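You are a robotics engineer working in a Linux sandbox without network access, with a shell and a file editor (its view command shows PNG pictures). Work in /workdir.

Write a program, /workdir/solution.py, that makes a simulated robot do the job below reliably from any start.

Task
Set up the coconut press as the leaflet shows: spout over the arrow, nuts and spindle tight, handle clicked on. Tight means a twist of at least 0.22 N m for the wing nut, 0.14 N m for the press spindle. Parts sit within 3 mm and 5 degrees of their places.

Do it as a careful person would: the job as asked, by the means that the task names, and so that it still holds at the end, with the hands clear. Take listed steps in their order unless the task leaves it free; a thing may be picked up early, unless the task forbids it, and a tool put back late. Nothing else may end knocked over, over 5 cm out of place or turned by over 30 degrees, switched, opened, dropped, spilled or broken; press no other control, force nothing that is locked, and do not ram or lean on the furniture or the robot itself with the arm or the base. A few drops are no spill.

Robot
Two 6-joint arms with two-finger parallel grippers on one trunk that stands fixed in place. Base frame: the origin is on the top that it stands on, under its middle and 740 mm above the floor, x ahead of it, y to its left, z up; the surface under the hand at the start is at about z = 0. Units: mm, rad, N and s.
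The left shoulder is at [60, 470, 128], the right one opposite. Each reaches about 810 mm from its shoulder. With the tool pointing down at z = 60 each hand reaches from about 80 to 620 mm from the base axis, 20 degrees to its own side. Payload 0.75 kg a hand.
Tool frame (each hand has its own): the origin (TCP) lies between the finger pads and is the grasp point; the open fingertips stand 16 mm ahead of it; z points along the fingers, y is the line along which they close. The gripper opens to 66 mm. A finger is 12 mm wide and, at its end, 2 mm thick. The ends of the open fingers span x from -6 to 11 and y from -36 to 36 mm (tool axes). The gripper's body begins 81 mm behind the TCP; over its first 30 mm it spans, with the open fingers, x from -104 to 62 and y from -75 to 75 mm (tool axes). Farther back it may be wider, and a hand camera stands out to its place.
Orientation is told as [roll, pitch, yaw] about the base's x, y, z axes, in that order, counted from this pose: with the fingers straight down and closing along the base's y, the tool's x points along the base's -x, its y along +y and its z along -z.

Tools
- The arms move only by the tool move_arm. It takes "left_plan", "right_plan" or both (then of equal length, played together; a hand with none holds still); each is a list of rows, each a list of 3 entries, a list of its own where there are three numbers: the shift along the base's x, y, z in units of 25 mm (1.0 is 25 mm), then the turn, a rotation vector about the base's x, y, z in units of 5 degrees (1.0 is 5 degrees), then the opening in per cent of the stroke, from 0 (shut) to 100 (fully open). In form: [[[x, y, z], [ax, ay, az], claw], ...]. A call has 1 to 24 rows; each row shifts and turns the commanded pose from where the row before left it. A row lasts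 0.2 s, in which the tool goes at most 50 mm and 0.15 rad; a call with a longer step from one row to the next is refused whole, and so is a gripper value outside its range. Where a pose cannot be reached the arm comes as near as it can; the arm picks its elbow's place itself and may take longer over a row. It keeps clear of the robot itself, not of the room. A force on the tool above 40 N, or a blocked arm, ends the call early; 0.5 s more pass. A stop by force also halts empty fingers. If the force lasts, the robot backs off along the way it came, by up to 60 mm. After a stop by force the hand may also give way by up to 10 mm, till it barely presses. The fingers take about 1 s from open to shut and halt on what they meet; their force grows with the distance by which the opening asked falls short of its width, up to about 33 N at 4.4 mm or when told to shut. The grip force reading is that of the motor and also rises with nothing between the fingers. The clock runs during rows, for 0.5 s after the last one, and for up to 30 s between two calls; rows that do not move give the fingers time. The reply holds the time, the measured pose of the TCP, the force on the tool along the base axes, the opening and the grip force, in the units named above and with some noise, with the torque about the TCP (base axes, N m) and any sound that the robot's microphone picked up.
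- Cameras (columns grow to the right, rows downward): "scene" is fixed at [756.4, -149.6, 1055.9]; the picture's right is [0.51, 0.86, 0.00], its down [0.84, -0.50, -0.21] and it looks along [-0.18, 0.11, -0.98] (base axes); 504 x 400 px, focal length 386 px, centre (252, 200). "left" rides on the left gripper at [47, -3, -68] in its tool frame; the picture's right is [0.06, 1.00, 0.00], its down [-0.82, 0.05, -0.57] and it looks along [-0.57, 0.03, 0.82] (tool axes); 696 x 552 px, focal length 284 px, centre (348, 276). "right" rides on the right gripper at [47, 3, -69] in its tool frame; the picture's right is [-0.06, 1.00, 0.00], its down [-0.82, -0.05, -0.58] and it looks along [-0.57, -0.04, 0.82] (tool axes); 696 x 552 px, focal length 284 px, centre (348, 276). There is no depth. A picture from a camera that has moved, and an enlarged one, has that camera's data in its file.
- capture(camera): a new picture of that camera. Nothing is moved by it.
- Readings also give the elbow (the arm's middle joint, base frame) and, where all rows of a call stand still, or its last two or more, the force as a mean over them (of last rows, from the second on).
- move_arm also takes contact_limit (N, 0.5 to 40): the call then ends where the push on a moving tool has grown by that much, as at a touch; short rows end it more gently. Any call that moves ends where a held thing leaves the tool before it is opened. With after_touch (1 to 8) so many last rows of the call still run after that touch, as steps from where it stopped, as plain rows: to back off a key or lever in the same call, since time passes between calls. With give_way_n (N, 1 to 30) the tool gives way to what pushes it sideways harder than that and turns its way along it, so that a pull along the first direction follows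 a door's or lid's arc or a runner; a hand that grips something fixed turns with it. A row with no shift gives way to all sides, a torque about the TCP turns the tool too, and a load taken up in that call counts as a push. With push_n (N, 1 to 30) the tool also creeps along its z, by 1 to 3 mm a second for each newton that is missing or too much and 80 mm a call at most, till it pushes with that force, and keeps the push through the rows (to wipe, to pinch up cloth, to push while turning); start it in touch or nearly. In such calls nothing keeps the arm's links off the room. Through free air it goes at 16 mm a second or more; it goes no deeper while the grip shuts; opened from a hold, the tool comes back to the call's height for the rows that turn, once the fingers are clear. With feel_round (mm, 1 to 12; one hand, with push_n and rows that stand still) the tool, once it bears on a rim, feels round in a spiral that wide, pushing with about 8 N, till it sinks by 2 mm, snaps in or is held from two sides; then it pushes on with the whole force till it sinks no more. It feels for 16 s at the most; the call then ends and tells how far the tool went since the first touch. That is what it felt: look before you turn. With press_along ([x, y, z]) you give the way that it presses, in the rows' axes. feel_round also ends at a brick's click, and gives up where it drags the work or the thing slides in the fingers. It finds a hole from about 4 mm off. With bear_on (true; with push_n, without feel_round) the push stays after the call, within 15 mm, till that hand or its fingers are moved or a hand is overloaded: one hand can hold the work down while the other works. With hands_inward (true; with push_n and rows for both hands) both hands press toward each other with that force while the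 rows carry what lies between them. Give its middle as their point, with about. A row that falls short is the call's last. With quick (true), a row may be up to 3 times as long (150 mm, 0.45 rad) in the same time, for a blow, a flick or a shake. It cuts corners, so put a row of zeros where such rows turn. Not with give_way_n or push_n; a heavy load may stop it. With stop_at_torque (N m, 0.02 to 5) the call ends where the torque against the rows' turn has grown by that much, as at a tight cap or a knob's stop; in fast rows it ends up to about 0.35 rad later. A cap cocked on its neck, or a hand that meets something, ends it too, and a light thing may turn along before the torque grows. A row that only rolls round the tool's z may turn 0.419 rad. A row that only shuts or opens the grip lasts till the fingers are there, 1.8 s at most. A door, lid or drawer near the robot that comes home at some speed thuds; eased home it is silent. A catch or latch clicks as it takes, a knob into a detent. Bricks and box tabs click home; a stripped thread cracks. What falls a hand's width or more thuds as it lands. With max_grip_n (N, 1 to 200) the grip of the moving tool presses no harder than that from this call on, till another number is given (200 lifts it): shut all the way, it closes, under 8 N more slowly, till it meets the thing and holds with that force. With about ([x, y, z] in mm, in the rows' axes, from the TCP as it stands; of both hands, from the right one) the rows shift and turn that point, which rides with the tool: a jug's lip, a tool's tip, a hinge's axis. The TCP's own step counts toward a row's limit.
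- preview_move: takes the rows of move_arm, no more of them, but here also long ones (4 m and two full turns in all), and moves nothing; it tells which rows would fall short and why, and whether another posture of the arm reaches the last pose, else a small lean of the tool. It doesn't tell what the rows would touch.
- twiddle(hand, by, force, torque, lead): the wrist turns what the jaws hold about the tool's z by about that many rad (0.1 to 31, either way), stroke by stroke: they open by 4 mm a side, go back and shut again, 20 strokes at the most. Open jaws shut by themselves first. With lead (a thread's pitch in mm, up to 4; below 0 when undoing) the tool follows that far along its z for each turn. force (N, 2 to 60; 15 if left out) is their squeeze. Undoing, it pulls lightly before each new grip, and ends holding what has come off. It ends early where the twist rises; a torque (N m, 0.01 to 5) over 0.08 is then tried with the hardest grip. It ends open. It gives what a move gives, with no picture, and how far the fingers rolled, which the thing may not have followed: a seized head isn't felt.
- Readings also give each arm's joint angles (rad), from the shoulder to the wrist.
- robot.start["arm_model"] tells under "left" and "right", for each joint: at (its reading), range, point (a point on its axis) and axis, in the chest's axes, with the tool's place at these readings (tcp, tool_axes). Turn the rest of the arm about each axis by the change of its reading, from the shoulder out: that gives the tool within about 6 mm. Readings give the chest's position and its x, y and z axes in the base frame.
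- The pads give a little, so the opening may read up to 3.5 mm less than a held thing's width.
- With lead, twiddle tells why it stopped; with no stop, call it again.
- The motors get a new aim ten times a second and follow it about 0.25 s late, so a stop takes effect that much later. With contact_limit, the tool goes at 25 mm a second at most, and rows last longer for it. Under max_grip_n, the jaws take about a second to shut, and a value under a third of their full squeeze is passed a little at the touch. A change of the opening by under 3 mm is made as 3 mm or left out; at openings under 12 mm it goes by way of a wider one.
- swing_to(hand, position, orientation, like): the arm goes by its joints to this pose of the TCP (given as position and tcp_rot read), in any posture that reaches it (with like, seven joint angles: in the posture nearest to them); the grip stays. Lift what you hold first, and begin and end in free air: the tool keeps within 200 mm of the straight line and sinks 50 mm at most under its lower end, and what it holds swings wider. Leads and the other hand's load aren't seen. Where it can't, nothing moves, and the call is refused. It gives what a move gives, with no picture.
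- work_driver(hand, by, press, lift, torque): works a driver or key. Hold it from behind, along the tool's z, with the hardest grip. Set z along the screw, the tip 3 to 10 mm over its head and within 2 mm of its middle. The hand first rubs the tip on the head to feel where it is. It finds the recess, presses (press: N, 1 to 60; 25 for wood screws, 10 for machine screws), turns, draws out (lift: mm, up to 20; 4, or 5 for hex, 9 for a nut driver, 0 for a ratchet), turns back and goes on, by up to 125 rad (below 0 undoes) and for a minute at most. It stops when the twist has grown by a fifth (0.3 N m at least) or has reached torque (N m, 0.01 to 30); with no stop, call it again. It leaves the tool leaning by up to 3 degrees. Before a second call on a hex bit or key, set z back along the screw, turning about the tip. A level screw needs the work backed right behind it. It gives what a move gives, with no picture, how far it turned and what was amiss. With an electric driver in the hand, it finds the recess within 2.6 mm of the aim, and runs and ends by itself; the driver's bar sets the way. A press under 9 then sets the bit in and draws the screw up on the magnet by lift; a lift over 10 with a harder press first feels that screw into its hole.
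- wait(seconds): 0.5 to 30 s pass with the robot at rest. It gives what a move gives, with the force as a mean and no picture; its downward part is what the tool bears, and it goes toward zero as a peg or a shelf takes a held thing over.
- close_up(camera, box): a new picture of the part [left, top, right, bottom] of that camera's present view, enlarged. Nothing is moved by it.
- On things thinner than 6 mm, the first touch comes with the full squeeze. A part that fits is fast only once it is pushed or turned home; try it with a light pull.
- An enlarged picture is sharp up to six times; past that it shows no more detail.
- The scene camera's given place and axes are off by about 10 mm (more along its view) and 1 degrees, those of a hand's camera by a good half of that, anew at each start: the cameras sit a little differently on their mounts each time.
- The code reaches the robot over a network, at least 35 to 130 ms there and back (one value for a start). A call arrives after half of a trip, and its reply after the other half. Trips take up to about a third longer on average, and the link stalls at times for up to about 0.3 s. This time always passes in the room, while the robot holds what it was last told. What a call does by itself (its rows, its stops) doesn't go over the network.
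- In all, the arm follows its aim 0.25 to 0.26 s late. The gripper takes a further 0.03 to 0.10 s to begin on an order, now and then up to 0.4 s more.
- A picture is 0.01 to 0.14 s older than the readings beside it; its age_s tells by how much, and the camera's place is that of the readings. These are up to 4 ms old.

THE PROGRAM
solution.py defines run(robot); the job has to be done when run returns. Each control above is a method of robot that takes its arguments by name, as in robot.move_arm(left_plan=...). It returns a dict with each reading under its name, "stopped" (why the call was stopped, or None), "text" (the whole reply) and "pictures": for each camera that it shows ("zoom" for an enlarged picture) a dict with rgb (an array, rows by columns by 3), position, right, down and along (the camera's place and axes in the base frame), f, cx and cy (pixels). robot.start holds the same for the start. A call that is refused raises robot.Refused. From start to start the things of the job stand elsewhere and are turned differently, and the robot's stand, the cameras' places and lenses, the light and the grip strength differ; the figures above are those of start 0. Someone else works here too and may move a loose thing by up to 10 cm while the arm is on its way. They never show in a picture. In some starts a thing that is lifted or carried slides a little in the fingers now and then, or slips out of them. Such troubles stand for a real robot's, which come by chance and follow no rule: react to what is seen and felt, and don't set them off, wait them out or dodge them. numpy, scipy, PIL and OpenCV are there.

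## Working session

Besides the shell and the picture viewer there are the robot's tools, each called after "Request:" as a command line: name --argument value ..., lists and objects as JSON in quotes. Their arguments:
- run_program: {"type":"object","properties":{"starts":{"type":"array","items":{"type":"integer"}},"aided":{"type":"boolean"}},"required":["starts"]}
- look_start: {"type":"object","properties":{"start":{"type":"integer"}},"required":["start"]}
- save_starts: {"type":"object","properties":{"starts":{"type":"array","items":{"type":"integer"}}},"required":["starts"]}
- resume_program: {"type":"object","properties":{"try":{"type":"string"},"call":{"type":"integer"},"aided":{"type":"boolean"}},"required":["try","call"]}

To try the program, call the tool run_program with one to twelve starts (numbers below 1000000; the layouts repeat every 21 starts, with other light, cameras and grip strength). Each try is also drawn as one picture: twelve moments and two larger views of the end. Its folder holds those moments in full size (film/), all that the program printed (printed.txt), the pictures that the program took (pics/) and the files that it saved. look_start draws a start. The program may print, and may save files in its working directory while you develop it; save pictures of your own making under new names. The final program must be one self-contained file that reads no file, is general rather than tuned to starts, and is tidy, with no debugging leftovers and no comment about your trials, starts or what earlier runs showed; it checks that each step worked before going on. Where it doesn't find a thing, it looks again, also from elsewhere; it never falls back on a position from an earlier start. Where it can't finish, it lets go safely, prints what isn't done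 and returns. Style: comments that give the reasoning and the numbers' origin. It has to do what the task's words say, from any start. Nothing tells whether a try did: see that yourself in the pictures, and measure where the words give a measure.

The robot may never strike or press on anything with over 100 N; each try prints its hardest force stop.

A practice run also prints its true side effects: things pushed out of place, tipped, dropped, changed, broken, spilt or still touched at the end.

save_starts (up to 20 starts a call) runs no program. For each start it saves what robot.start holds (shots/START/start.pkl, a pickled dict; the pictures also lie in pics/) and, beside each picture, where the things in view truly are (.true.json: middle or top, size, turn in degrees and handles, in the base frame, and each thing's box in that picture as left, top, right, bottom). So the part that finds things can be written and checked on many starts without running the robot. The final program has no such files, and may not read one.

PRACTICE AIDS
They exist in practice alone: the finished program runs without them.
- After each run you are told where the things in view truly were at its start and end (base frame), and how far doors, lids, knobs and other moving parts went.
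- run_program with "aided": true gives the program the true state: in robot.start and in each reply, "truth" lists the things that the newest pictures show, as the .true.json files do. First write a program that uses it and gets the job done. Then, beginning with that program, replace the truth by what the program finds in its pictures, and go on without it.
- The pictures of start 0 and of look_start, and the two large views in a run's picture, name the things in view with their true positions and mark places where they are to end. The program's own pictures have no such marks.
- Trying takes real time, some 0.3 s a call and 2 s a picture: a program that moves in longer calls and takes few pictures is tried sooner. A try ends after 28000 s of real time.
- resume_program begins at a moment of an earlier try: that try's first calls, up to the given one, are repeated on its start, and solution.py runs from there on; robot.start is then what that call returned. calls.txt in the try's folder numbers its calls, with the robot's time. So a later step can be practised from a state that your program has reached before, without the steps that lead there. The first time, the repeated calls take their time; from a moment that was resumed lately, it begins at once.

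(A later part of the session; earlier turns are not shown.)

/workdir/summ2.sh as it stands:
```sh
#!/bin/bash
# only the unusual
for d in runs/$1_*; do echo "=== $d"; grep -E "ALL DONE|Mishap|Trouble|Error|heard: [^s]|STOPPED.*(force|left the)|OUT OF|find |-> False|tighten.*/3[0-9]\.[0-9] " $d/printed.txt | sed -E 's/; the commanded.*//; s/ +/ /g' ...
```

Request:
run_program --starts '[56,57,58,59,60,61,63,64,65,66,67,68]' --aided true

```text
start 56: the program ran to its end; ended at 1207 s after 783 calls; force stops 0; side effects: none; picture: runs/066_start56/film.png
truly, at the start (base frame, mm): coconut press base middle [519.0, 77.0, 80.0], turned 87.0 degrees; drip pan middle [604.0, -168.0, 23.0], turned 100.0 degrees; pierced basket middle [405.0, -316.0, 45.0], turned -85.0 degrees; grated coconut bundle middle [499.0, -329.0, 38.0], turned -122.0 degrees; pressing plate middle [631.0, -348.0, 28.0], turned -93.0 degrees; cross beam middle [628.0, 312.0, 41.0], turned 88.0 degrees; wing nut middle [545.0, 250.0, 40.0], turned 88.0 degrees; wing nut middle [548.0, 325.0, 40.0], turned 88.0 degrees; press spindle middle [470.0, 397.0, 49.0], turned 88.0 degrees; red press handle middle [447.0, 288.0, 37.0], turned 88.0 degrees; coconut press leaflet middle [188.0, 48.0, 133.0], turned 96.0 degrees; press parts board middle [533.0, -270.0, 5.0], turned 92.0 degrees; press parts rack middle [528.0, 335.0, 15.0], turned 88.0 degrees
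truly, at the end (base frame, mm): coconut press base middle [361.0, 31.0, 80.0], turned 97.0 degrees; drip pan middle [376.0, 31.0, 31.0], turned 97.0 degrees; pierced basket middle [361.0, 30.0, 57.0], turned 25.0 degrees; grated coconut bundle middle [359.0, 32.0, 50.0], turned -42.0 degrees; pressing plate middle [362.0, 31.0, 95.0], turned -59.0 degrees; cross beam middle [361.0, 31.0, 145.0], turned 96.0 degrees; wing nut middle [370.0, -41.0, 162.0], turned 9.0 degrees; wing nut middle [353.0, 102.0, 162.0], turned 26.0 degrees; press spindle middle [361.0, 31.0, 158.0], turned 36.0 degrees; red press handle middle [361.0, 31.0, 196.0], turned 126.0 degrees; press parts rack middle [528.0, 335.0, 15.0], turned 88.0 degrees; press parts board middle [533.0, -270.0, 5.0], turned 92.0 degrees

start 57: the program ran to its end; ended at 1251 s after 870 calls; force stops 0; side effects: none; picture: runs/066_start57/film.png
truly, at the start (base frame, mm): coconut press base middle [512.0, 75.0, 80.0], turned 96.0 degrees; drip pan middle [624.0, -151.0, 23.0], turned -112.0 degrees; pierced basket middle [407.0, -312.0, 45.0], turned 96.0 degrees; grated coconut bundle middle [466.0, -178.0, 38.0], turned 87.0 degrees; pressing plate middle [608.0, -352.0, 28.0], turned -33.0 degrees; cross beam middle [644.0, 323.0, 41.0], turned 93.0 degrees; press spindle middle [481.0, 395.0, 49.0], turned 93.0 degrees; red press handle middle [466.0, 285.0, 37.0], turned 93.0 degrees
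truly, at the end (base frame, mm): coconut press base middle [380.0, 29.0, 80.0], turned 91.0 degrees; drip pan middle [394.0, 29.0, 31.0], turned 91.0 degrees; pierced basket middle [380.0, 30.0, 57.0], turned -158.0 degrees; pressing plate middle [380.0, 29.0, 95.0], turned -78.0 degrees; cross beam middle [380.0, 30.0, 145.0], turned 90.0 degrees; wing nut middle [380.0, -43.0, 162.0], turned 6.0 degrees; wing nut middle [379.0, 101.0, 162.0], turned 29.0 degrees; press spindle middle [380.0, 30.0, 158.0], turned 2.0 degrees; red press handle middle [380.0, 30.0, 196.0], turned 92.0 degrees; press parts rack middle [543.0, 338.0, 15.0], turned 93.0 degrees; press parts board middle [548.0, -242.0, 5.0], turned 87.0 degrees

start 58: the program ran to its end; ended at 1193 s after 846 calls; force stops 0; side effects: none; picture: runs/066_start58/film.png
truly, at the start (base frame, mm): coconut press base middle [519.0, 87.0, 80.0], turned 90.0 degrees; drip pan middle [657.0, -183.0, 23.0], turned 36.0 degrees; pierced basket middle [418.0, -281.0, 45.0], turned -60.0 degrees; grated coconut bundle middle [461.0, -188.0, 38.0], turned 87.0 degrees; pressing plate middle [567.0, -336.0, 28.0], turned -113.0 degrees; cross beam middle [652.0, 322.0, 41.0], turned 91.0 degrees; wing nut middle [573.0, 256.0, 40.0], turned 91.0 degrees; wing nut middle [572.0, 331.0, 40.0], turned 91.0 degrees; press spindle middle [491.0, 400.0, 49.0], turned 91.0 degrees; red press handle middle [473.0, 290.0, 37.0], turned 91.0 degrees; coconut press leaflet middle [196.0, 58.0, 133.0], turned 88.0 degrees; press parts rack middle [552.0, 341.0, 15.0], turned 91.0 degrees; press parts board middle [542.0, -253.0, 5.0], turned 87.0 degrees
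truly, at the end (base frame, mm): coconut press base middle [365.0, 27.0, 80.0], turned 88.0 degrees; drip pan middle [380.0, 28.0, 31.0], turned 88.0 degrees; pierced basket middle [366.0, 28.0, 57.0], turned 11.0 degrees; grated coconut bundle middle [365.0, 27.0, 50.0], turned 144.0 degrees; pressing plate middle [365.0, 27.0, 95.0], turned -160.0 degrees; cross beam middle [365.0, 28.0, 145.0], turned 88.0 degrees; wing nut middle [367.0, 99.0, 162.0], turned 31.0 degrees; wing nut middle [363.0, -45.0, 162.0], turned -1.0 degrees; press spindle middle [365.0, 28.0, 158.0], turned 55.0 degrees; red press handle middle [365.0, 28.0, 196.0], turned 144.0 degrees; press parts rack middle [552.0, 341.0, 15.0], turned 91.0 degrees; press parts board middle [542.0, -253.0, 5.0], turned 87.0 degrees

start 59: the program ran to its end; ended at 1303 s after 900 calls; force stops 0; side effects: none; picture: runs/066_start59/film.png
truly, at the start (base frame, mm): coconut press base middle [513.0, 69.0, 80.0], turned 95.0 degrees; drip pan middle [662.0, -174.0, 23.0], turned 104.0 degrees; pierced basket middle [420.0, -343.0, 45.0], turned 87.0 degrees; grated coconut bundle middle [510.0, -338.0, 38.0], turned -42.0 degrees; pressing plate middle [619.0, -348.0, 28.0], turned 43.0 degrees; cross beam middle [658.0, 334.0, 41.0], turned 91.0 degrees; wing nut middle [578.0, 268.0, 40.0], turned 91.0 degrees; wing nut middle [577.0, 343.0, 40.0], turned 91.0 degrees; press spindle middle [497.0, 412.0, 49.0], turned 91.0 degrees; red press handle middle [478.0, 302.0, 37.0], turned 91.0 degrees; coconut press leaflet middle [202.0, 80.0, 133.0], turned 91.0 degrees; press parts board middle [543.0, -245.0, 5.0], turned 88.0 degrees
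truly, at the end (base frame, mm): coconut press base middle [377.0, 28.0, 80.0], turned 92.0 degrees; drip pan middle [391.0, 28.0, 31.0], turned 92.0 degrees; pierced basket middle [377.0, 27.0, 57.0], turned -165.0 degrees; pressing plate middle [377.0, 27.0, 95.0], turned 0.0 degrees; cross beam middle [377.0, 28.0, 145.0], turned 92.0 degrees; wing nut middle [379.0, -44.0, 162.0], turned -8.0 degrees; wing nut middle [374.0, 100.0, 162.0], turned 21.0 degrees; press spindle middle [377.0, 28.0, 158.0], turned 19.0 degrees; red press handle middle [377.0, 28.0, 196.0], turned 108.0 degrees; press parts rack middle [557.0, 353.0, 15.0], turned 91.0 degrees; press parts board middle [543.0, -245.0, 5.0], turned 88.0 degrees

start 60: the program ran to its end; ended at 1335 s after 910 calls; force stops 0; side effects: none; picture: runs/066_start60/film.png
truly, at the start (base frame, mm): coconut press base middle [509.0, 55.0, 80.0], turned 85.0 degrees; drip pan middle [549.0, -157.0, 23.0], turned -18.0 degrees; pierced basket middle [469.0, -301.0, 45.0], turned -16.0 degrees; grated coconut bundle middle [347.0, -306.0, 28.0], turned -167.0 degrees; pressing plate middle [562.0, -339.0, 28.0], turned 96.0 degrees; cross beam middle [642.0, 287.0, 41.0], turned 89.0 degrees; wing nut middle [560.0, 223.0, 40.0], turned 89.0 degrees; wing nut middle [562.0, 298.0, 40.0], turned 89.0 degrees; press spindle middle [483.0, 370.0, 49.0], turned 89.0 degrees; red press handle middle [461.0, 260.0, 37.0], turned 89.0 degrees; coconut press leaflet middle [187.0, 49.0, 133.0], turned 87.0 degrees; press parts board middle [530.0, -235.0, 5.0], turned 90.0 degrees
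truly, at the end (base frame, mm): coconut press base middle [359.0, 28.0, 80.0], turned 88.0 degrees; drip pan middle [374.0, 28.0, 31.0], turned 88.0 degrees; pierced basket middle [360.0, 29.0, 57.0], turned 27.0 degrees; pressing plate middle [359.0, 28.0, 95.0], turned 159.0 degrees; cross beam middle [359.0, 28.0, 145.0], turned 87.0 degrees; wing nut middle [362.0, 100.0, 162.0], turned 31.0 degrees; wing nut middle [356.0, -44.0, 162.0], turned 9.0 degrees; press spindle middle [359.0, 28.0, 158.0], turned 24.0 degrees; red press handle middle [359.0, 28.0, 196.0], turned 113.0 degrees; press parts rack middle [542.0, 309.0, 15.0], turned 89.0 degrees; press parts board middle [530.0, -235.0, 5.0], turned 90.0 degrees

start 61: the program ran to its end; ended at 1260 s after 807 calls; force stops 0; side effects: none; picture: runs/066_start61/film.png
truly, at the start (base frame, mm): coconut press base middle [515.0, 67.0, 80.0], turned 96.0 degrees; drip pan middle [637.0, -161.0, 23.0], turned -153.0 degrees; pierced basket middle [382.0, -298.0, 45.0], turned -133.0 degrees; grated coconut bundle middle [517.0, -184.0, 38.0], turned -88.0 degrees; pressing plate middle [593.0, -318.0, 28.0], turned -104.0 degrees; cross beam middle [654.0, 304.0, 41.0], turned 88.0 degrees; wing nut middle [571.0, 242.0, 40.0], turned 88.0 degrees; wing nut middle [574.0, 317.0, 40.0], turned 88.0 degrees; press spindle middle [497.0, 390.0, 49.0], turned 88.0 degrees; red press handle middle [473.0, 281.0, 37.0], turned 88.0 degrees; coconut press leaflet middle [185.0, 39.0, 133.0], turned 95.0 degrees; press parts rack middle [555.0, 328.0, 15.0], turned 88.0 degrees
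truly, at the end (base frame, mm): coconut press base middle [360.0, 32.0, 80.0], turned 94.0 degrees; drip pan middle [374.0, 33.0, 31.0], turned 94.0 degrees; pierced basket middle [360.0, 32.0, 57.0], turned -113.0 degrees; grated coconut bundle middle [361.0, 31.0, 50.0], turned -87.0 degrees; pressing plate middle [361.0, 33.0, 95.0], turned -55.0 degrees; cross beam middle [360.0, 32.0, 145.0], turned 93.0 degrees; wing nut middle [355.0, 104.0, 162.0], turned 27.0 degrees; wing nut middle [364.0, -40.0, 162.0], turned 0.0 degrees; press spindle middle [360.0, 32.0, 158.0], turned 36.0 degrees; red press handle middle [360.0, 32.0, 196.0], turned 125.0 degrees; press parts rack middle [555.0, 328.0, 15.0], turned 88.0 degrees; press parts board middle [530.0, -235.0, 5.0], turned 90.0 degrees

start 63: the program ran to its end; ended at 1219 s after 775 calls; force stops 0; side effects: none; picture: runs/066_start63/film.png
truly, at the start (base frame, mm): coconut press base middle [500.0, 50.0, 80.0], turned 90.0 degrees; drip pan middle [614.0, -185.0, 23.0], turned 90.0 degrees; pierced basket middle [363.0, -310.0, 40.0], turned 53.0 degrees; grated coconut bundle middle [635.0, -81.0, 28.0], turned 158.0 degrees; pressing plate middle [571.0, -330.0, 28.0], turned -142.0 degrees; cross beam middle [639.0, 299.0, 41.0], turned 84.0 degrees; wing nut middle [553.0, 243.0, 40.0], turned 84.0 degrees; wing nut middle [561.0, 318.0, 40.0], turned 84.0 degrees; press spindle middle [489.0, 396.0, 49.0], turned 84.0 degrees; red press handle middle [457.0, 289.0, 37.0], turned 84.0 degrees; coconut press leaflet middle [186.0, 49.0, 133.0], turned 89.0 degrees; press parts rack middle [542.0, 330.0, 15.0], turned 84.0 degrees
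truly, at the end (base frame, mm): coconut press base middle [357.0, 24.0, 80.0], turned 89.0 degrees; drip pan middle [373.0, 24.0, 31.0], turned 88.0 degrees; pierced basket middle [358.0, 24.0, 57.0], turned 157.0 degrees; grated coconut bundle middle [357.0, 24.0, 50.0], turned 143.0 degrees; pressing plate middle [357.0, 25.0, 95.0], turned -97.0 degrees; cross beam middle [357.0, 23.0, 145.0], turned 89.0 degrees; wing nut middle [357.0, -48.0, 162.0], turned 19.0 degrees; wing nut middle [358.0, 96.0, 162.0], turned 19.0 degrees; press spindle middle [357.0, 23.0, 158.0], turned 0.0 degrees; red press handle middle [357.0, 23.0, 196.0], turned 92.0 degrees; press parts rack middle [542.0, 330.0, 15.0], turned 84.0 degrees; press parts board middle [544.0, -240.0, 5.0], turned 90.0 degrees

start 64: the program ran to its end; ended at 1185 s after 780 calls; force stops 0; side effects: none; picture: runs/066_start64/film.png
truly, at the start (base frame, mm): coconut press base middle [530.0, 59.0, 80.0], turned 88.0 degrees; drip pan middle [599.0, -180.0, 23.0], turned 90.0 degrees; pierced basket middle [399.0, -335.0, 45.0], turned -38.0 degrees; grated coconut bundle middle [646.0, -292.0, 38.0], turned 78.0 degrees; pressing plate middle [527.0, -306.0, 28.0], turned 15.0 degrees; cross beam middle [656.0, 329.0, 41.0], turned 92.0 degrees; wing nut middle [578.0, 262.0, 40.0], turned 92.0 degrees; wing nut middle [576.0, 336.0, 40.0], turned 92.0 degrees; press spindle middle [493.0, 404.0, 49.0], turned 92.0 degrees; red press handle middle [477.0, 293.0, 37.0], turned 92.0 degrees; coconut press leaflet middle [178.0, 41.0, 133.0], turned 88.0 degrees; press parts board middle [530.0, -235.0, 5.0], turned 90.0 degrees; press parts rack middle [555.0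, 346.0, 15.0], turned 92.0 degrees
truly, at the end (base frame, mm): coconut press base middle [349.0, 31.0, 80.0], turned 88.0 degrees; drip pan middle [363.0, 29.0, 31.0], turned 87.0 degrees; pierced basket middle [349.0, 31.0, 57.0], turned 66.0 degrees; grated coconut bundle middle [348.0, 32.0, 50.0], turned 115.0 degrees; pressing plate middle [349.0, 31.0, 95.0], turned -48.0 degrees; cross beam middle [349.0, 31.0, 145.0], turned 88.0 degrees; wing nut middle [346.0, -41.0, 162.0], turned 3.0 degrees; wing nut middle [352.0, 103.0, 162.0], turned -6.0 degrees; press spindle middle [349.0, 31.0, 158.0], turned 32.0 degrees; red press handle middle [349.0, 31.0, 196.0], turned 121.0 degrees; press parts rack middle [555.0, 346.0, 15.0], turned 92.0 degrees; press parts board middle [530.0, -235.0, 5.0], turned 90.0 degrees

start 65: the program ran to its end; ended at 1182 s after 751 calls; force stops 0; side effects: none; picture: runs/066_start65/film.png
truly, at the start (base frame, mm): coconut press base middle [511.0, 13.0, 80.0], turned 89.0 degrees; drip pan middle [574.0, -207.0, 23.0], turned -103.0 degrees; pierced basket middle [416.0, -317.0, 45.0], turned 13.0 degrees; grated coconut bundle middle [552.0, -352.0, 38.0], turned 175.0 degrees; pressing plate middle [639.0, -368.0, 28.0], turned -70.0 degrees; cross beam middle [630.0, 260.0, 41.0], turned 87.0 degrees; wing nut middle [548.0, 199.0, 40.0], turned 87.0 degrees; wing nut middle [551.0, 274.0, 40.0], turned 87.0 degrees; press spindle middle [474.0, 347.0, 49.0], turned 87.0 degrees; red press handle middle [449.0, 238.0, 37.0], turned 87.0 degrees; press parts board middle [530.0, -285.0, 5.0], turned 90.0 degrees; coconut press leaflet middle [172.0, 21.0, 133.0], turned 91.0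 degrees
truly, at the end (base frame, mm): coconut press base middle [342.0, 27.0, 80.0], turned 91.0 degrees; drip pan middle [356.0, 27.0, 31.0], turned 90.0 degrees; pierced basket middle [342.0, 26.0, 57.0], turned 119.0 degrees; pressing plate middle [342.0, 27.0, 95.0], turned -10.0 degrees; cross beam middle [342.0, 27.0, 145.0], turned 91.0 degrees; wing nut middle [341.0, 99.0, 162.0], turned 33.0 degrees; wing nut middle [343.0, -45.0, 162.0], turned 15.0 degrees; press spindle middle [342.0, 27.0, 158.0], turned 18.0 degrees; red press handle middle [342.0, 27.0, 196.0], turned 108.0 degrees; press parts rack middle [531.0, 285.0, 15.0], turned 87.0 degrees; press parts board middle [530.0, -285.0, 5.0], turned 90.0 degrees

start 66: the program ran to its end; ended at 1249 s after 840 calls; force stops 0; side effects: none; picture: runs/066_start66/film.png
truly, at the start (base frame, mm): coconut press base middle [524.0, -23.0, 80.0], turned 100.0 degrees; drip pan middle [593.0, -272.0, 23.0], turned -27.0 degrees; pierced basket middle [394.0, -362.0, 45.0], turned 81.0 degrees; grated coconut bundle middle [412.0, -460.0, 38.0], turned 73.0 degrees; pressing plate middle [546.0, -423.0, 28.0], turned 4.0 degrees; cross beam middle [647.0, 223.0, 41.0], turned 92.0 degrees; wing nut middle [570.0, 155.0, 40.0], turned 92.0 degrees; wing nut middle [567.0, 230.0, 40.0], turned 92.0 degrees; press spindle middle [485.0, 297.0, 49.0], turned 92.0 degrees; red press handle middle [469.0, 186.0, 37.0], turned 92.0 degrees; coconut press leaflet middle [210.0, -19.0, 133.0], turned 88.0 degrees; press parts board middle [530.0, -335.0, 5.0], turned 90.0 degrees
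truly, at the end (base frame, mm): coconut press base middle [380.0, -22.0, 80.0], turned 87.0 degrees; drip pan middle [394.0, -22.0, 31.0], turned 86.0 degrees; pierced basket middle [379.0, -22.0, 57.0], turned 139.0 degrees; grated coconut bundle middle [379.0, -22.0, 50.0], turned 177.0 degrees; pressing plate middle [380.0, -22.0, 95.0], turned 46.0 degrees; cross beam middle [380.0, -21.0, 145.0], turned 87.0 degrees; wing nut middle [383.0, 50.0, 162.0], turned 17.0 degrees; wing nut middle [376.0, -94.0, 162.0], turned 4.0 degrees; press spindle middle [380.0, -21.0, 158.0], turned -4.0 degrees; red press handle middle [380.0, -21.0, 196.0], turned 85.0 degrees; press parts board middle [530.0, -335.0, 5.0], turned 90.0 degrees; press parts rack middle [546.0, 239.0, 15.0], turned 92.0 degrees

start 67: the program ran to its end; ended at 1146 s after 727 calls; force stops 0; side effects: none; picture: runs/066_start67/film.png
truly, at the start (base frame, mm): coconut press base middle [534.0, 71.0, 80.0], turned 87.0 degrees; drip pan middle [618.0, -213.0, 23.0], turned 85.0 degrees; pierced basket middle [443.0, -345.0, 45.0], turned 11.0 degrees; grated coconut bundle middle [464.0, -194.0, 38.0], turned 85.0 degrees; pressing plate middle [562.0, -313.0, 28.0], turned -23.0 degrees; cross beam middle [659.0, 327.0, 41.0], turned 88.0 degrees; wing nut middle [576.0, 265.0, 40.0], turned 88.0 degrees; wing nut middle [579.0, 340.0, 40.0], turned 88.0 degrees; press spindle middle [502.0, 413.0, 49.0], turned 88.0 degrees; red press handle middle [478.0, 304.0, 37.0], turned 88.0 degrees; coconut press leaflet middle [190.0, 70.0, 133.0], turned 83.0 degrees; press parts rack middle [560.0, 351.0, 15.0], turned 88.0 degrees; press parts board middle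 [543.0, -262.0, 5.0], turned 85.0 degrees
truly, at the end (base frame, mm): coconut press base middle [356.0, 27.0, 80.0], turned 84.0 degrees; drip pan middle [371.0, 25.0, 31.0], turned 84.0 degrees; pierced basket middle [356.0, 27.0, 57.0], turned 110.0 degrees; grated coconut bundle middle [356.0, 27.0, 50.0], turned 138.0 degrees; pressing plate middle [357.0, 27.0, 95.0], turned 33.0 degrees; cross beam middle [357.0, 26.0, 145.0], turned 84.0 degrees; wing nut middle [363.0, 98.0, 162.0], turned 29.0 degrees; wing nut middle [349.0, -45.0, 162.0], turned 10.0 degrees; press spindle middle [357.0, 26.0, 158.0], turned 70.0 degrees; red press handle middle [357.0, 26.0, 196.0], turned 159.0 degrees; press parts rack middle [560.0, 351.0, 15.0], turned 88.0 degrees; press parts board middle [543.0, -262.0, 5.0], turned 85.0 degrees

start 68: the program ran to its end; ended at 1252 s after 797 calls; force stops 0; side effects: none; picture: runs/066_start68/film.png
truly, at the start (base frame, mm): coconut press base middle [536.0, 78.0, 80.0], turned 95.0 degrees; drip pan middle [633.0, -144.0, 23.0], turned -174.0 degrees; pierced basket middle [407.0, -336.0, 45.0], turned -143.0 degrees; grated coconut bundle middle [445.0, -175.0, 38.0], turned 90.0 degrees; pressing plate middle [554.0, -341.0, 28.0], turned -13.0 degrees; cross beam middle [653.0, 341.0, 41.0], turned 97.0 degrees; wing nut middle [581.0, 267.0, 40.0], turned 97.0 degrees; wing nut middle [573.0, 342.0, 40.0], turned 97.0 degrees; press spindle middle [485.0, 402.0, 49.0], turned 97.0 degrees; red press handle middle [478.0, 290.0, 37.0], turned 97.0 degrees; coconut press leaflet middle [188.0, 51.0, 133.0], turned 87.0 degrees; press parts rack middle [552.0, 349.0, 15.0], turned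 97.0 degrees; press parts board middle [530.0, -235.0, 5.0], turned 90.0 degrees
truly, at the end (base frame, mm): coconut press base middle [356.0, 27.0, 80.0], turned 87.0 degrees; drip pan middle [371.0, 27.0, 31.0], turned 87.0 degrees; pierced basket middle [356.0, 27.0, 57.0], turned -44.0 degrees; pressing plate middle [357.0, 28.0, 95.0], turned 32.0 degrees; cross beam middle [356.0, 28.0, 145.0], turned 87.0 degrees; wing nut middle [353.0, -44.0, 162.0], turned -11.0 degrees; wing nut middle [360.0, 99.0, 162.0], turned 16.0 degrees; press spindle middle [356.0, 28.0, 158.0], turned 12.0 degrees; red press handle middle [356.0, 28.0, 196.0], turned 102.0 degrees; press parts rack middle [551.0, 349.0, 15.0], turned 97.0 degrees; press parts board middle [530.0, -235.0, 5.0], turned 90.0 degrees
```

```bash
cd /workdir && ./summ2.sh 066
```

```text
=== runs/066_start56
Mishap: the bundle does not lie in the basket.
[200] find bundle
Mishap: the handle is not where it was.
[727] find handle
ALL DONE
=== runs/066_start57
ALL DONE
=== runs/066_start58
ALL DONE
=== runs/066_start59
 [770] tighten drag 0.08: 0.05/0.0 0.05/0.0 0.05/0.0 0.03/0.0 0.08/0.0 0.07/0.0 0.00/0.0 0.03/0.0 0.03/0.0 0.02/0.0 0.06/0.0 0.07/0.0 0.02/0.0 0.06/0.0 0.04/0.0 0.08/0.0 
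ALL DONE
=== runs/066_start60
Mishap: the pan cannot be brought to its place in this grip.
 [187] STOPPED stopped in row 10 (right hand): the held thing left the tool
 [187] heard: thud
Mishap: the right arm was stopped in row 10 (right hand): the held thing left the tool
[193] find basket
 [246] STOPPED stopped in row 6 (right hand): the held thing left the tool
Mishap: the right arm was stopped in row 6 (right hand): the held thing left the tool
[253] find bundle
 [269] STOPPED stopped in row 6 (right hand): the held thing left the tool
Mishap: the right arm was stopped in row 6 (right hand): the held thing left the tool
[275] find bundle
ALL DONE
=== runs/066_start61
Mishap: the handle is not where it was.
[753] find handle
ALL DONE
=== runs/066_start63
ALL DONE
=== runs/066_start64
ALL DONE
=== runs/066_start65
ALL DONE
=== runs/066_start66
 [382] OUT OF REACH
ALL DONE
=== runs/066_start67
ALL DONE
=== runs/066_start68
ALL DONE
```

```bash
cd /workdir; c(){ sed -E 's/; the commanded.*//; s/ +/ /g' | cut -c1-${1:-170}; }; sed -n '/take bundle/,/== 3bundle/p' runs/066_start56/printed.txt | c; echo; grep -B5 -A10 "770\] tighten" runs/066_start59/printed.txt | c 250; awk '$1>=765 && $1<=786' runs/066_start59/trace.txt | c; echo; grep -B5 -A8 "382\] OUT" runs/066_start66/printed.txt | c;  awk '$1>=376 && $1<=388' runs/066_start66/trace.txt | c
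```

```text
[151] take bundle right lean 25/0 at [ 503.5 -326. 10. ]
 [157] right sees bundle 0.66 n135 moved [-0.2 -0.8 -0. ] [ 1.5 -3.7 0.7] err [ 5.4 -0.3 -0.3] yaw 0.0 tilt 0.1/0
 gap 55.4 7.4
 [167] right sees bundle 0.66 n85 moved [ 0.5 -0.7 -0.1] [ 1.3 -0.2 -1.6] err [ 5.2 -1.5 2.7] yaw 0.0 tilt 1.0/2
 [167] right sees base 0.66 n61 moved [0. 0.1 0.1] [-1. 0.5 1.1] err [ 6.7 -0.7 -0. ] yaw -0.3 tilt 0.0/0
 [167] r tilt 1.0 yaw 0.0 off 3.3 h 146.7 xy [ 1.6 -3.2] f [4.0, 8.2, 0.9]
 [170] right sees bundle 0.73 n82 moved [ 0.9 1.4 -0.1] [-0.3 0.1 -2. ] err [ 6.1 -0.1 1.4] yaw 0.0 tilt 0.7/3
 [170] r tilt 0.7 yaw 0.0 off 0.9 h 75.1 xy [-1. -0.3] f [0.4, 2.2, -1.0]
 [176] right sees bundle 0.65 n84 moved [-1.8 -1.6 -0.1] [ 2.1 -2.2 -0.2] err [ 5.7 -1.1 0.5] yaw 0.0 tilt 0.4/2
 [176] r tilt 0.4 yaw 0.0 off 1.2 h 39.9 xy [ 0.3 -1.1] f [0.1, 1.8, 0.7]
 [180] right sees bundle 0.66 n81 moved [-1.9 0.5 -0. ] [ 1.2 -2.3 0.7] err [ 6.4 -0.9 0.4] yaw 0.0 tilt 1.5/3
 [180] r tilt 1.5 yaw 0.0 off 0.8 h 34.8 xy [-0.9 -0.8] f [-0.1, -1.0, -1.8]
 [182] right sees bundle 0.67 n84 moved [-1.6 0.2 -0. ] [ 1.2 -2. 0.9] err [ 7.2 -0.4 1.1] yaw 0.0 tilt 1.2/3
 [182] r tilt 1.2 yaw 0.0 off 1.7 h 35.7 xy [-0.5 -1.8] f [1.5, 2.4, -2.8]
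 [185] r tilt 1.0 yaw 0.0 off 1.5 h 36.3 xy [ 0. -1.5] f [0.1, -0.6, -1.1]
 [194] right sees bundle 0.29 n95 NO moved [-0. 0. 0.] [ 1.6 1. -1.3] err [ 9.6 -0.7 -0.5] yaw 0.0 tilt 0.0/0
Mishap: the bundle does not lie in the basket.
[194] recover
[200] find bundle
 [205] left sees bundle 0.71 n146 moved [-8.9 -5.8 0.1] [ 11.7 -14.9 -6.7] err [1.4 1.8 3.2] yaw 0.0 tilt 11.5/0
 found [361.3 27.6 26.2] err [1.4 1.8 3.2] yaw 0.0 tilt 11.5/0
 [210] left sees bundle 0.41 n129 moved [-0.2 -0.2 0.1] [-3.8 2.1 -6.6] err [ 7.1 -2.3 -0.8] yaw 0.0 tilt 0.0/0
 [210] left sees base 0.44 n229 NO moved [-0.3 0.3 -0.3] [-2.5 -1.2 2.5] err [ 4.8 1.1 -0. ] yaw -0.3 tilt 0.0/0
 [210] left sees basket 0.38 n308 NO moved [ 0.5 0. -0.1] [0.1 0.3 1.6] err [ 4.1 1.2 -0.8] yaw 0.0 tilt 0.0/0
 [210] left sees pan 0.53 n161 moved [-0. 0.1 -0.1] [-1.1 0.7 1.5] err [ 4.4 1. -0.6] yaw -0.2 tilt 0.0/0
 drag [0.4 2.3] TRUE rel [-3. 0. 50.] yaw -138.0 tilt 0
 [231] left sees bundle 0.46 n96 moved [ 0. 0. -0.] [ 3. 1.2 -2.5] err [ 8.2 -0.6 -0.7] yaw 0.0 tilt 0.0/0
 [231] left sees base 0.59 n170 moved [0.2 0.9 0.1] [-0.6 -0.5 2.9] err [ 4.4 0.8 -0. ] yaw -0.2 tilt 0.0/0
 [231] left sees basket 0.37 n279 NO moved [ 0.1 -0.1 -0. ] [-0. -0.1 -0.8] err [ 5.7 -1.1 -0.8] yaw 0.0 tilt 0.1/0
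 [231] left sees pan 0.54 n145 moved [-0.3 0.5 0.2] [ 1. 0.2 -0.6] err [ 4.3 0.2 -0.7] yaw -0.1 tilt 0.0/0
 drag [ 2. -2.3] TRUE rel [-5. 4. 50.] yaw -138.0 tilt 0
 [251] left sees bundle 0.36 n99 moved [ 0. 0. -0.] [-0.3 -0.1 0.1] err [ 6.6 -0.2 -0.5] yaw 0.0 tilt 0.0/0
 [251] left sees base 0.66 n258 moved [-0.2 -0.5 -0.1] [ 1.2 -0.3 2.5] err [ 4.5 1. -0. ] yaw -0.2 tilt 0.0/0
 centred tilt 0.0 yaw 0.0 off 0.8 h -0.3 xy [-0.1 0.8] TRUE rel [-2. 1. 50.] yaw -138.0 tilt 0
== 3bundle done at call 251, sim 422s real 527s

 [738] SEATED spindle tilt 0.5 yaw 0.0 off 0.5 h 2.8 xy [-0.3 -0.8] TRUE rel [ 0. 0. 161.] yaw -15.0 tilt 0
 [763] SEATED spindle tilt 0.5 yaw 0.0 off 0.6 h -0.3 xy [-0.2 -1. ] TRUE rel [ 0. 0. 158.] yaw -18.0 tilt 0
 [767] STOPPED stopped in row 4 (left hand): the torque grew by the amount asked
 stroke False q5 -0.07 twist -0.04 gap 31.0
 [770] SEATED spindle tilt 0.4 yaw 0.0 off 0.6 h -0.2 xy [-0.4 -0.8] TRUE rel [ 0. 0. 158.] yaw -54.0 tilt 0
 [770] tighten drag 0.08: 0.05/0.0 0.05/0.0 0.05/0.0 0.03/0.0 0.08/0.0 0.07/0.0 0.00/0.0 0.03/0.0 0.03/0.0 0.02/0.0 0.06/0.0 0.07/0.0 0.02/0.0 0.06/0.0 0.04/0.0 0.08/0.0 0.01/0.0 0.06/0.0 0.05/0.0 0.09/0.0 0.04/0.0 0.08/0.0 0.06/0.0 0.03/0.0 0.06/0.0
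 [822] left sees spindle 0.64 n178 moved [-0.9 0.6 0.3] [-0.5 0.7 -1.5] err [ 2.2 -4.3 -0.1] yaw -1.0 tilt 0.3/0
 [822] SEATED spindle tilt 0.3 yaw 0.0 off 0.2 h -0.9 xy [-0.1 0. ] TRUE rel [ 0. 0. 158.] yaw -54.0 tilt 0
 [827] STOPPED stopped in row 2 (left hand): the torque grew by the amount asked
 stroke False q5 -0.02 twist 0.13 gap 31.0
 [830] SEATED spindle tilt 0.1 yaw 0.0 off 0.3 h -0.3 xy [-0.3 -0.3] TRUE rel [ 0. 0. 158.] yaw -57.0 tilt 0
 [830] tighten drag 0.08: 0.20/9.3 0.21/9.3 0.28/9.5 0.29/9.5 0.30/9.5 0.30/9.5 0.44/9.7 -> True lean 4
 [844] SEATED spindle tilt 0.5 yaw 0.0 off 0.4 h -0.4 xy [-0.3 -0.7] TRUE rel [ 0. 0. 158.] yaw -73.0 tilt 0
== 8spindle done at call 845, sim 1228s real 1503s
[845] take handle left lean 20/0 at [483.7 296.7 29. ]
 [849] left sees handle 0.85 n222 moved [0. 0.1 0.7] [-0.8 1.6 -0.8] err [ 4.3 -5.9 -0.4] yaw -0.6 tilt 0.1/0
765 left rows 1 p [380.1 33.4 182.3] f [-2.5 2.5 -1.1] tq [-0.06, -0.01, -0.01] gap 41.0 0.0
766 left rows 1 p [379.7 34.2 182.9] f [-3.5 3.7 -0.4] tq [0.04, 0.06, 0.0] gap 31.2 32.3
767 left rows 6 p [380.2 34.9 182.4] f [-1.1 0.3 4.6] tq [0.16, -0.4, -0.17] gap 31.0 32.5
769 left rows 1 p [380.5 34.9 182.4] f [-0.9 0.5 -0.7] tq [0.0, 0.01, -0.01] gap 41.0 0.0
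771 left rows 3 p [382.9 31.4 199. ] f [-3.1 3.1 -2.4] tq [0.0, 0.01, 0.04] gap 41.0 0.1
772 left rows 1 p [381.3 30. 214.7] f [-1.5 1.8 -1. ] tq [-0.02, -0.02, -0.03] gap 41.0 0.0
773 left rows 1 p [383.6 30.1 208.4] f [-2. 2. -0.9] tq [-0.08, 0.04, -0.04] gap 41.0 0.0
774 left rows 1 p [383.6 30.9 204.5] f [ 0.6 0.4 -0.1] tq [-0.02, -0.02, 0.0] gap 41.0 0.1
775 left rows 1 p [381.2 31.4 208.7] f [-1.5 2.1 -0.2] tq [0.0, -0.08, 0.0] gap 41.0 0.1
776 left rows 1 p [383.1 31.2 201.8] f [-2.3 3.5 -1.1] tq [-0.04, -0.02, -0.06] gap 41.0 0.1
777 left rows 1 p [382.5 31.5 207.8] f [-1.1 1.3 -0.2] tq [0.03, -0.01, 0.02] gap 41.0 0.0
778 left rows 1 p [384.2 31.9 200.2] f [ 4.3 -5.6 0.8] tq [0.01, 0.05, -0.02] gap 41.0 0.0
779 left rows 1 p [381.8 32.2 206.6] f [ 3.3 -5. 1. ] tq [0.05, 0.01, 0.03] gap 41.0 0.0
780 left rows 1 p [380.4 32.7 216.4] f [ 0.9 -1.7 0.2] tq [0.07, 0.01, 0.03] gap 0.0 18.5
781 left rows 1 p [380.9 32.8 216.3] f [ 2. -3.4 6.2] tq [0.06, 0.04, 0.05] gap 0.0 19.2
782 left rows 1 p [380.5 32.9 216.2] f [ 3.9 -5.6 5.6] tq [0.06, 0.0, 0.05] gap 0.0 19.3
783 left rows 1 p [380.2 33.3 216.5] f [ 2.2 -3.2 5.3] tq [0.1, 0.05, 0.05] gap 0.0 19.1
784 left rows 1 p [379.7 33.8 220.9] f [-2.3 2.1 -0.9] tq [-0.06, -0.02, 0.03] gap 0.0 18.9
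785 left rows 1 p [380.6 33.3 216.4] f [ 1.2 -2.2 4.4] tq [0.0, -0.01, 0.08] gap 0.0 19.6
786 left rows 1 p [380.4 33.3 216.3] f [ 2.4 -3.3 5.6] tq [0.09, 0.04, 0.07] gap 0.0 18.9

 [363] left sees base 0.00 n0 NO moved [0. 0. 0.] [0. 0. 0.] err [ 1.7 -1. -0. ] yaw -0.2 tilt 0.0/0
 [363] l tilt 0.5 yaw 0.0 off 1.0 h 7.3 xy [-0.6 0.9] f [-0.3, -1.6, -6.2]
 [381] left sees wing nut 0.79 n229 moved [ 0.8 0.2 -11.2] [-0. 1.7 0.1] err [ 1.4 -1.1 -1.2] yaw 0.1 tilt 0.8/0
 [381] left sees base 0.00 n0 NO moved [0. 0. 0.] [0. 0. 0.] err [ 1.8 -1.1 -0. ] yaw -0.2 tilt 0.0/0
 [381] l tilt 0.8 yaw 0.0 off 1.1 h 7.3 xy [-0.6 0.9] f [1.2, -2.8, 5.9]
 [382] OUT OF REACH
 [385] left sees wing nut 0.79 n248 moved [-0.1 0. 4.1] [-0.2 1.5 3.4] err [ 0.6 -1.9 -1.4] yaw -0.9 tilt 1.0/0
 [385] left sees base 0.00 n0 NO moved [0. 0. 0.] [0. 0. 0.] err [ 1.8 -1.1 -0. ] yaw -0.2 tilt 0.0/0
 [385] SEATED wing nut tilt 0.9 yaw 0.0 off 1.2 h 6.9 xy [-1. 0.8] TRUE rel [ -4. -72. 170.] yaw -72.0 tilt 0
 [392] SEATED wing nut tilt 0.1 yaw 0.0 off 0.5 h 7.8 xy [-0.4 0.2] TRUE rel [ -4. -72. 170.] yaw -72.0 tilt 0
 [398] SEATED wing nut tilt 0.2 yaw 0.0 off 0.4 h 6.9 xy [-0.2 0.2] TRUE rel [ -4. -72. 169.] yaw -217.0 tilt 0
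 [404] SEATED wing nut tilt 0.2 yaw 0.0 off 0.3 h 6.1 xy [-0.3 0.1] TRUE rel [ -4. -72. 168.] yaw -38.0 tilt 0
 [416] SEATED wing nut tilt 0.1 yaw 0.0 off 0.1 h 4.9 xy [-0.1 0. ] TRUE rel [ -4. -72. 167.] yaw -37.0 tilt 0
 [430] SEATED wing nut tilt 0.2 yaw 0.0 off 0.1 h 2.6 xy [-0.1 -0. ] TRUE rel [ -4. -72. 165.] yaw -38.0 tilt 0
376 left rows 1 p [375.8 -93. 184.1] f [-1.2 1.5 6.5] tq [-0.12, 0.04, 0.04] gap 36.7 32.3
377 left rows 1 p [375.8 -93.1 184.1] f [-0.4 0.3 6.4] tq [-0.04, 0.06, 0.06] gap 36.7 31.6
378 left rows 1 p [375.9 -93.2 184.2] f [-2.6 4.7 7.6] tq [0.02, 0.09, -0.01] gap 36.7 32.6
379 left rows 1 p [375.9 -93.7 184.1] f [-4. 7.2 8.1] tq [-0.05, 0.16, 0.02] gap 36.7 31.6
380 left rows 1 p [375.9 -93.6 184.1] f [ 1.2 -2.8 5.9] tq [-0.19, -0.04, 0.03] gap 36.7 32.8
382 left rows 1 p [375.6 -94.2 184.7] f [ 0.1 -0.2 -0.1] tq [0.07, 0.0, 0.03] gap 51.6 0.0
384 left rows 5 p [361.2 -69.2 217.8] f [ 4.9 -8.5 3.2] tq [0.05, 0.03, 0.03] gap 51.6 0.1
386 left rows 22 p [295.1 498.7 266.5] f [ 2.7 -0.2 1.8] tq [-0.01, -0.05, 0.04] gap 51.6 0.1
387 left rows 1 p [297.7 498.5 255.7] f [0.9 0.8 1.5] tq [0.04, -0.02, -0.04] gap 51.6 0.1
388 right rows 1 p [ 301.4 -499.2 253.9] f [ 0.6 -0.2 1.8] tq [-0.04, 0.06, 0.01] gap 47.0 0.0
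```

```bash
cd /workdir && c(){ sed -E 's/; the commanded.*//; s/ +/ /g' | cut -c1-${1:-150}; }; sed -n '/take pan/,/== 3bundle/p' runs/066_start60/printed.txt | grep -v "sees base" | c
```

```text
[84] take pan right lean 10/10 at [ 550.3 -140.1 10. ]
 [88] right sees pan 0.82 n273 moved [ 0.2 -0.1 0.3] [ 1. -1.2 -0.2] err [-2.6 1.7 -0.1] yaw 0.6 tilt 0.1/0
 [99] right sees pan 0.49 n128 moved [ -6.7 -13.1 -0.6] [ 6.2 -2.7 10. ] err [-3.4 -2.9 24.5] yaw -2.9 tilt 14.8/10
 gap 1.1 33.2
Mishap: the pan cannot be brought to its place in this grip.
[99] recover
 [103] right sees pan 0.50 n112 moved [-4.2 1.1 -1.9] [-0.5 -1.9 3.4] err [-5.1 -3.3 25.6] yaw -5.8 tilt 15.5/9
 [103] r tilt 15.5 yaw -108.8 off 261.3 h 45.5 xy [-171.7 -201.4] f [-7.8, -4.9, -1.7]
 to free place [ 500. -160. 10.]
 [107] right sees pan 0.51 n111 moved [ 4.1 -0.4 0.8] [-1. 2.9 -8.4] err [ 2.2 3.7 14.2] yaw -5.8 tilt 0.6/17
 [107] r tilt 0.6 yaw 0.2 off 2.4 h 25.2 xy [-2.4 -0.7] f [0.7, -0.9, 4.3]
 [110] right sees pan 0.66 n134 moved [0.3 1.4 0.4] [-1.7 2.1 0.3] err [-0.8 0.9 4. ] yaw -5.9 tilt 0.9/5
 [110] r tilt 0.9 yaw 2.1 off 2.0 h 7.8 xy [-1.7 1.1] f [-0.9, -3.3, 5.2]
 [116] r tilt 1.2 yaw -0.4 off 2.9 h 2.7 xy [2.4 2. ] f [-5.2, -3.4, 4.4]
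 [120] r tilt 0.7 yaw 3.2 off 0.3 h 4.5 xy [-0.3 0.1] f [2.6, 0.5, 1.6]
 [124] r tilt 0.4 yaw 0.9 off 2.3 h -0.4 xy [1.2 2. ] f [0.0, -1.4, 4.6]
[128] take pan right lean 10/0 at [ 498. -159. 9.6]
 [141] right sees pan 0.69 n171 moved [ 0.8 -0.2 3.7] [ 3.1 1.6 -1.1] err [-2.1 2.1 -0.2] yaw 0.4 tilt 1.6/2
 gap 0.8 32.8
 [145] right sees pan 0.77 n181 moved [0.2 0.4 0.1] [-0.2 0. -3.7] err [-3.4 0.9 -0.2] yaw 0.7 tilt 0.4/1
 [145] r tilt 0.5 yaw -0.2 off 5.7 h 146.7 xy [-1.3 -5.5] f [3.2, 6.2, 0.6]
 [148] r tilt 1.0 yaw -0.4 off 1.0 h 9.9 xy [-0.2 -1.2] f [-1.1, -2.2, -1.7]
 [168] r tilt 0.6 yaw -0.3 off 1.6 h 0.7 xy [ 1.6 -0.1] f [2.2, 2.0, -1.3]
 [170] r tilt 0.7 yaw 0.0 off 0.9 h 0.9 xy [0.2 0.7] f [0.3, -0.6, -1.5]
 [173] right sees pan 0.76 n282 moved [ 1. -0.5 0.3] [ 0.4 1.3 -0.8] err [-2.8 0.4 0. ] yaw 0.3 tilt 0.2/0
 [173] SEATED pan tilt 0.4 yaw 0.4 off 0.5 h 0.0 xy [0.2 0.5] TRUE rel [14. 0. 31.] yaw 0.0 tilt 0
== 1pan done at call 173, sim 294s real 405s
[173] take basket right lean 20/0 at [ 467.8 -298.1 10. ]
 [178] right sees basket 0.85 n198 moved [0.1 0.3 0. ] [-1. -1.4 -0.9] err [-1.7 1.5 -0.3] yaw 0.0 tilt 0.2/0
 gap 2.8 32.3
 [187] STOPPED stopped in row 10 (right hand): the held thing left the tool
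 [187] heard: thud
Mishap: the right arm was stopped in row 10 (right hand): the held thing left the tool
[188] recover
[193] find basket
 [198] right sees basket 0.91 n190 moved [-0.1 0. -0. ] [ 0.2 -1.6 -0.8] err [-1.4 2. -0. ] yaw 0.0 tilt 0.0/0
 found [ 469.6 -244. 10. ] err [-1.4 2. -0. ] yaw 0.0 tilt 0.0/0
[198] take basket right lean 35/0 at [ 469.6 -244. 10. ]
 [211] right sees basket 0.78 n171 moved [-1.3 0.2 -2.6] [-2.7 -0.1 0.5] err [-1.4 1.5 0.3] yaw 0.0 tilt 1.4/2
 gap 4.2 33.6
 [215] r tilt 0.4 yaw 0.0 off 2.8 h 147.2 xy [-0.6 -3. ] f [2.3, 6.6, 0.0]
 [219] r tilt 0.5 yaw 0.0 off 1.3 h 10.0 xy [-0.7 1.1] f [-1.0, 0.1, -1.8]
 [230] r tilt 1.2 yaw 0.0 off 0.7 h 0.8 xy [ 0.6 -1.1] f [1.3, 4.6, 0.4]
 [233] right sees basket 0.91 n177 moved [1.1 1.2 0. ] [-0.3 1.3 -1.2] err [-2.7 1.3 -0.1] yaw 0.0 tilt 0.3/0
 [233] SEATED basket tilt 0.3 yaw 0.0 off 1.8 h -0.3 xy [ 1.5 -0.7] TRUE rel [ 1. 1. 57.] yaw -60.0 tilt 0
== 2basket done at call 233, sim 392s real 503s
[233] take bundle right lean 25/0 at [ 343.7 -306.5 0. ]
 [239] right sees bundle 0.69 n136 moved [0.4 0.3 0. ] [1.3 0.8 1.7] err [-2.2 0.1 0.1] yaw 0.0 tilt 0.1/0
 gap 55.2 6.5
 [246] STOPPED stopped in row 6 (right hand): the held thing left the tool
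Mishap: the right arm was stopped in row 6 (right hand): the held thing left the tool
[247] recover
 [251] right sees bundle 0.08 n55 NO moved [-4.7 -9.1 0. ] [0.8 2.4 2.2] err [ -3.8 -2.9 131.7] yaw 0.0 tilt 0.8/0
 [251] r tilt 0.8 yaw 0.0 off 338.9 h 110.2 xy [-338.6 4.2] f [0.4, -0.2, -1.5]
[253] find bundle
 found [ 340.7 -306.7 0. ] err [-2.3 0.3 -0.5] yaw 0.0 tilt 0.0/0
[259] take bundle right lean 20/0 at [ 340.7 -306.7 0. ]
 [262] right sees bundle 0.69 n147 moved [0.7 0.2 0. ] [0.2 0.6 1.5] err [-2.1 0.6 0.2] yaw 0.0 tilt 0.1/0
 [268] right sees bundle 0.70 n106 moved [ 0.6 0.3 -0.1] [-1.9 0.5 0.5] err [-1.1 0.2 1.7] yaw 0.0 tilt 1.1/0
 gap 55.7 4.9
 [269] STOPPED stopped in row 6 (right hand): the held thing left the tool
Mishap: the right arm was stopped in row 6 (right hand): the held thing left the tool
[270] recover
[275] find bundle
 found [ 333.8 -309. 0. ] err [-2.2 0. -0.5] yaw 0.0 tilt 0.0/0
[281] take bundle right lean 25/0 at [ 333.8 -309. 0. ]
 [290] right sees bundle 0.71 n101 moved [1.2 0.2 0. ] [-1.3 1.4 0.2] err [-2.4 0.5 1.4] yaw 0.0 tilt 1.2/0
 gap 55.7 7.2
 [294] r tilt 0.4 yaw 0.0 off 5.9 h 147.2 xy [-2.5 -5.4] f [2.9, 4.3, 0.1]
 [298] right sees bundle 0.69 n90 moved [-1.3 0.4 0.1] [-0.6 0.1 -2. ] err [-4.2 0.1 2.7] yaw 0.0 tilt 0.4/2
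 [298] r tilt 0.4 yaw 0.0 off 0.8 h 75.4 xy [ 0.5 -0.4] f [-0.6, -1.4, -0.1]
 [303] r tilt 0.7 yaw 0.0 off 3.5 h 39.4 xy [-2.7 -2.5] f [-0.7, -1.4, 0.3]
 [305] r tilt 0.7 yaw 0.0 off 1.3 h 37.1 xy [ 0.4 -1.5] f [-0.9, 0.1, -0.4]
 [307] r tilt 0.9 yaw 0.0 off 0.3 h 36.9 xy [0.1 0.7] f [1.6, 2.2, -0.7]
 [314] right sees bundle 0.56 n62 moved [ 0. 0. -0.] [-2.3 1.8 0.6] err [-3.8 0.7 -0.5] yaw 0.0 tilt 0.0/0
 drag [1.5 2.5] TRUE rel [-1. -2. 50.] yaw 70.0 tilt 0
 [332] right sees bundle 0.54 n53 moved [-0. 0. -0.] [-0.1 -1.7 0.7] err [-2.9 0.4 -0.5] yaw 0.0 tilt 0.0/0
 drag [-1.1 0.9] TRUE rel [ 1. 0. 50.] yaw 70.0 tilt 0
 [348] right sees bundle 0.46 n65 moved [-0. -0. -0.] [ 1.3 0.6 -0.1] err [-3.8 0.6 -0.5] yaw 0.0 tilt 0.0/0
 centred tilt 0.0 yaw 0.0 off 1.2 h 0.0 xy [1.1 0.4] TRUE rel [ 0. 1. 50.] yaw 71.0 tilt 0
== 3bundle done at call 348, sim 558s real 649s
```

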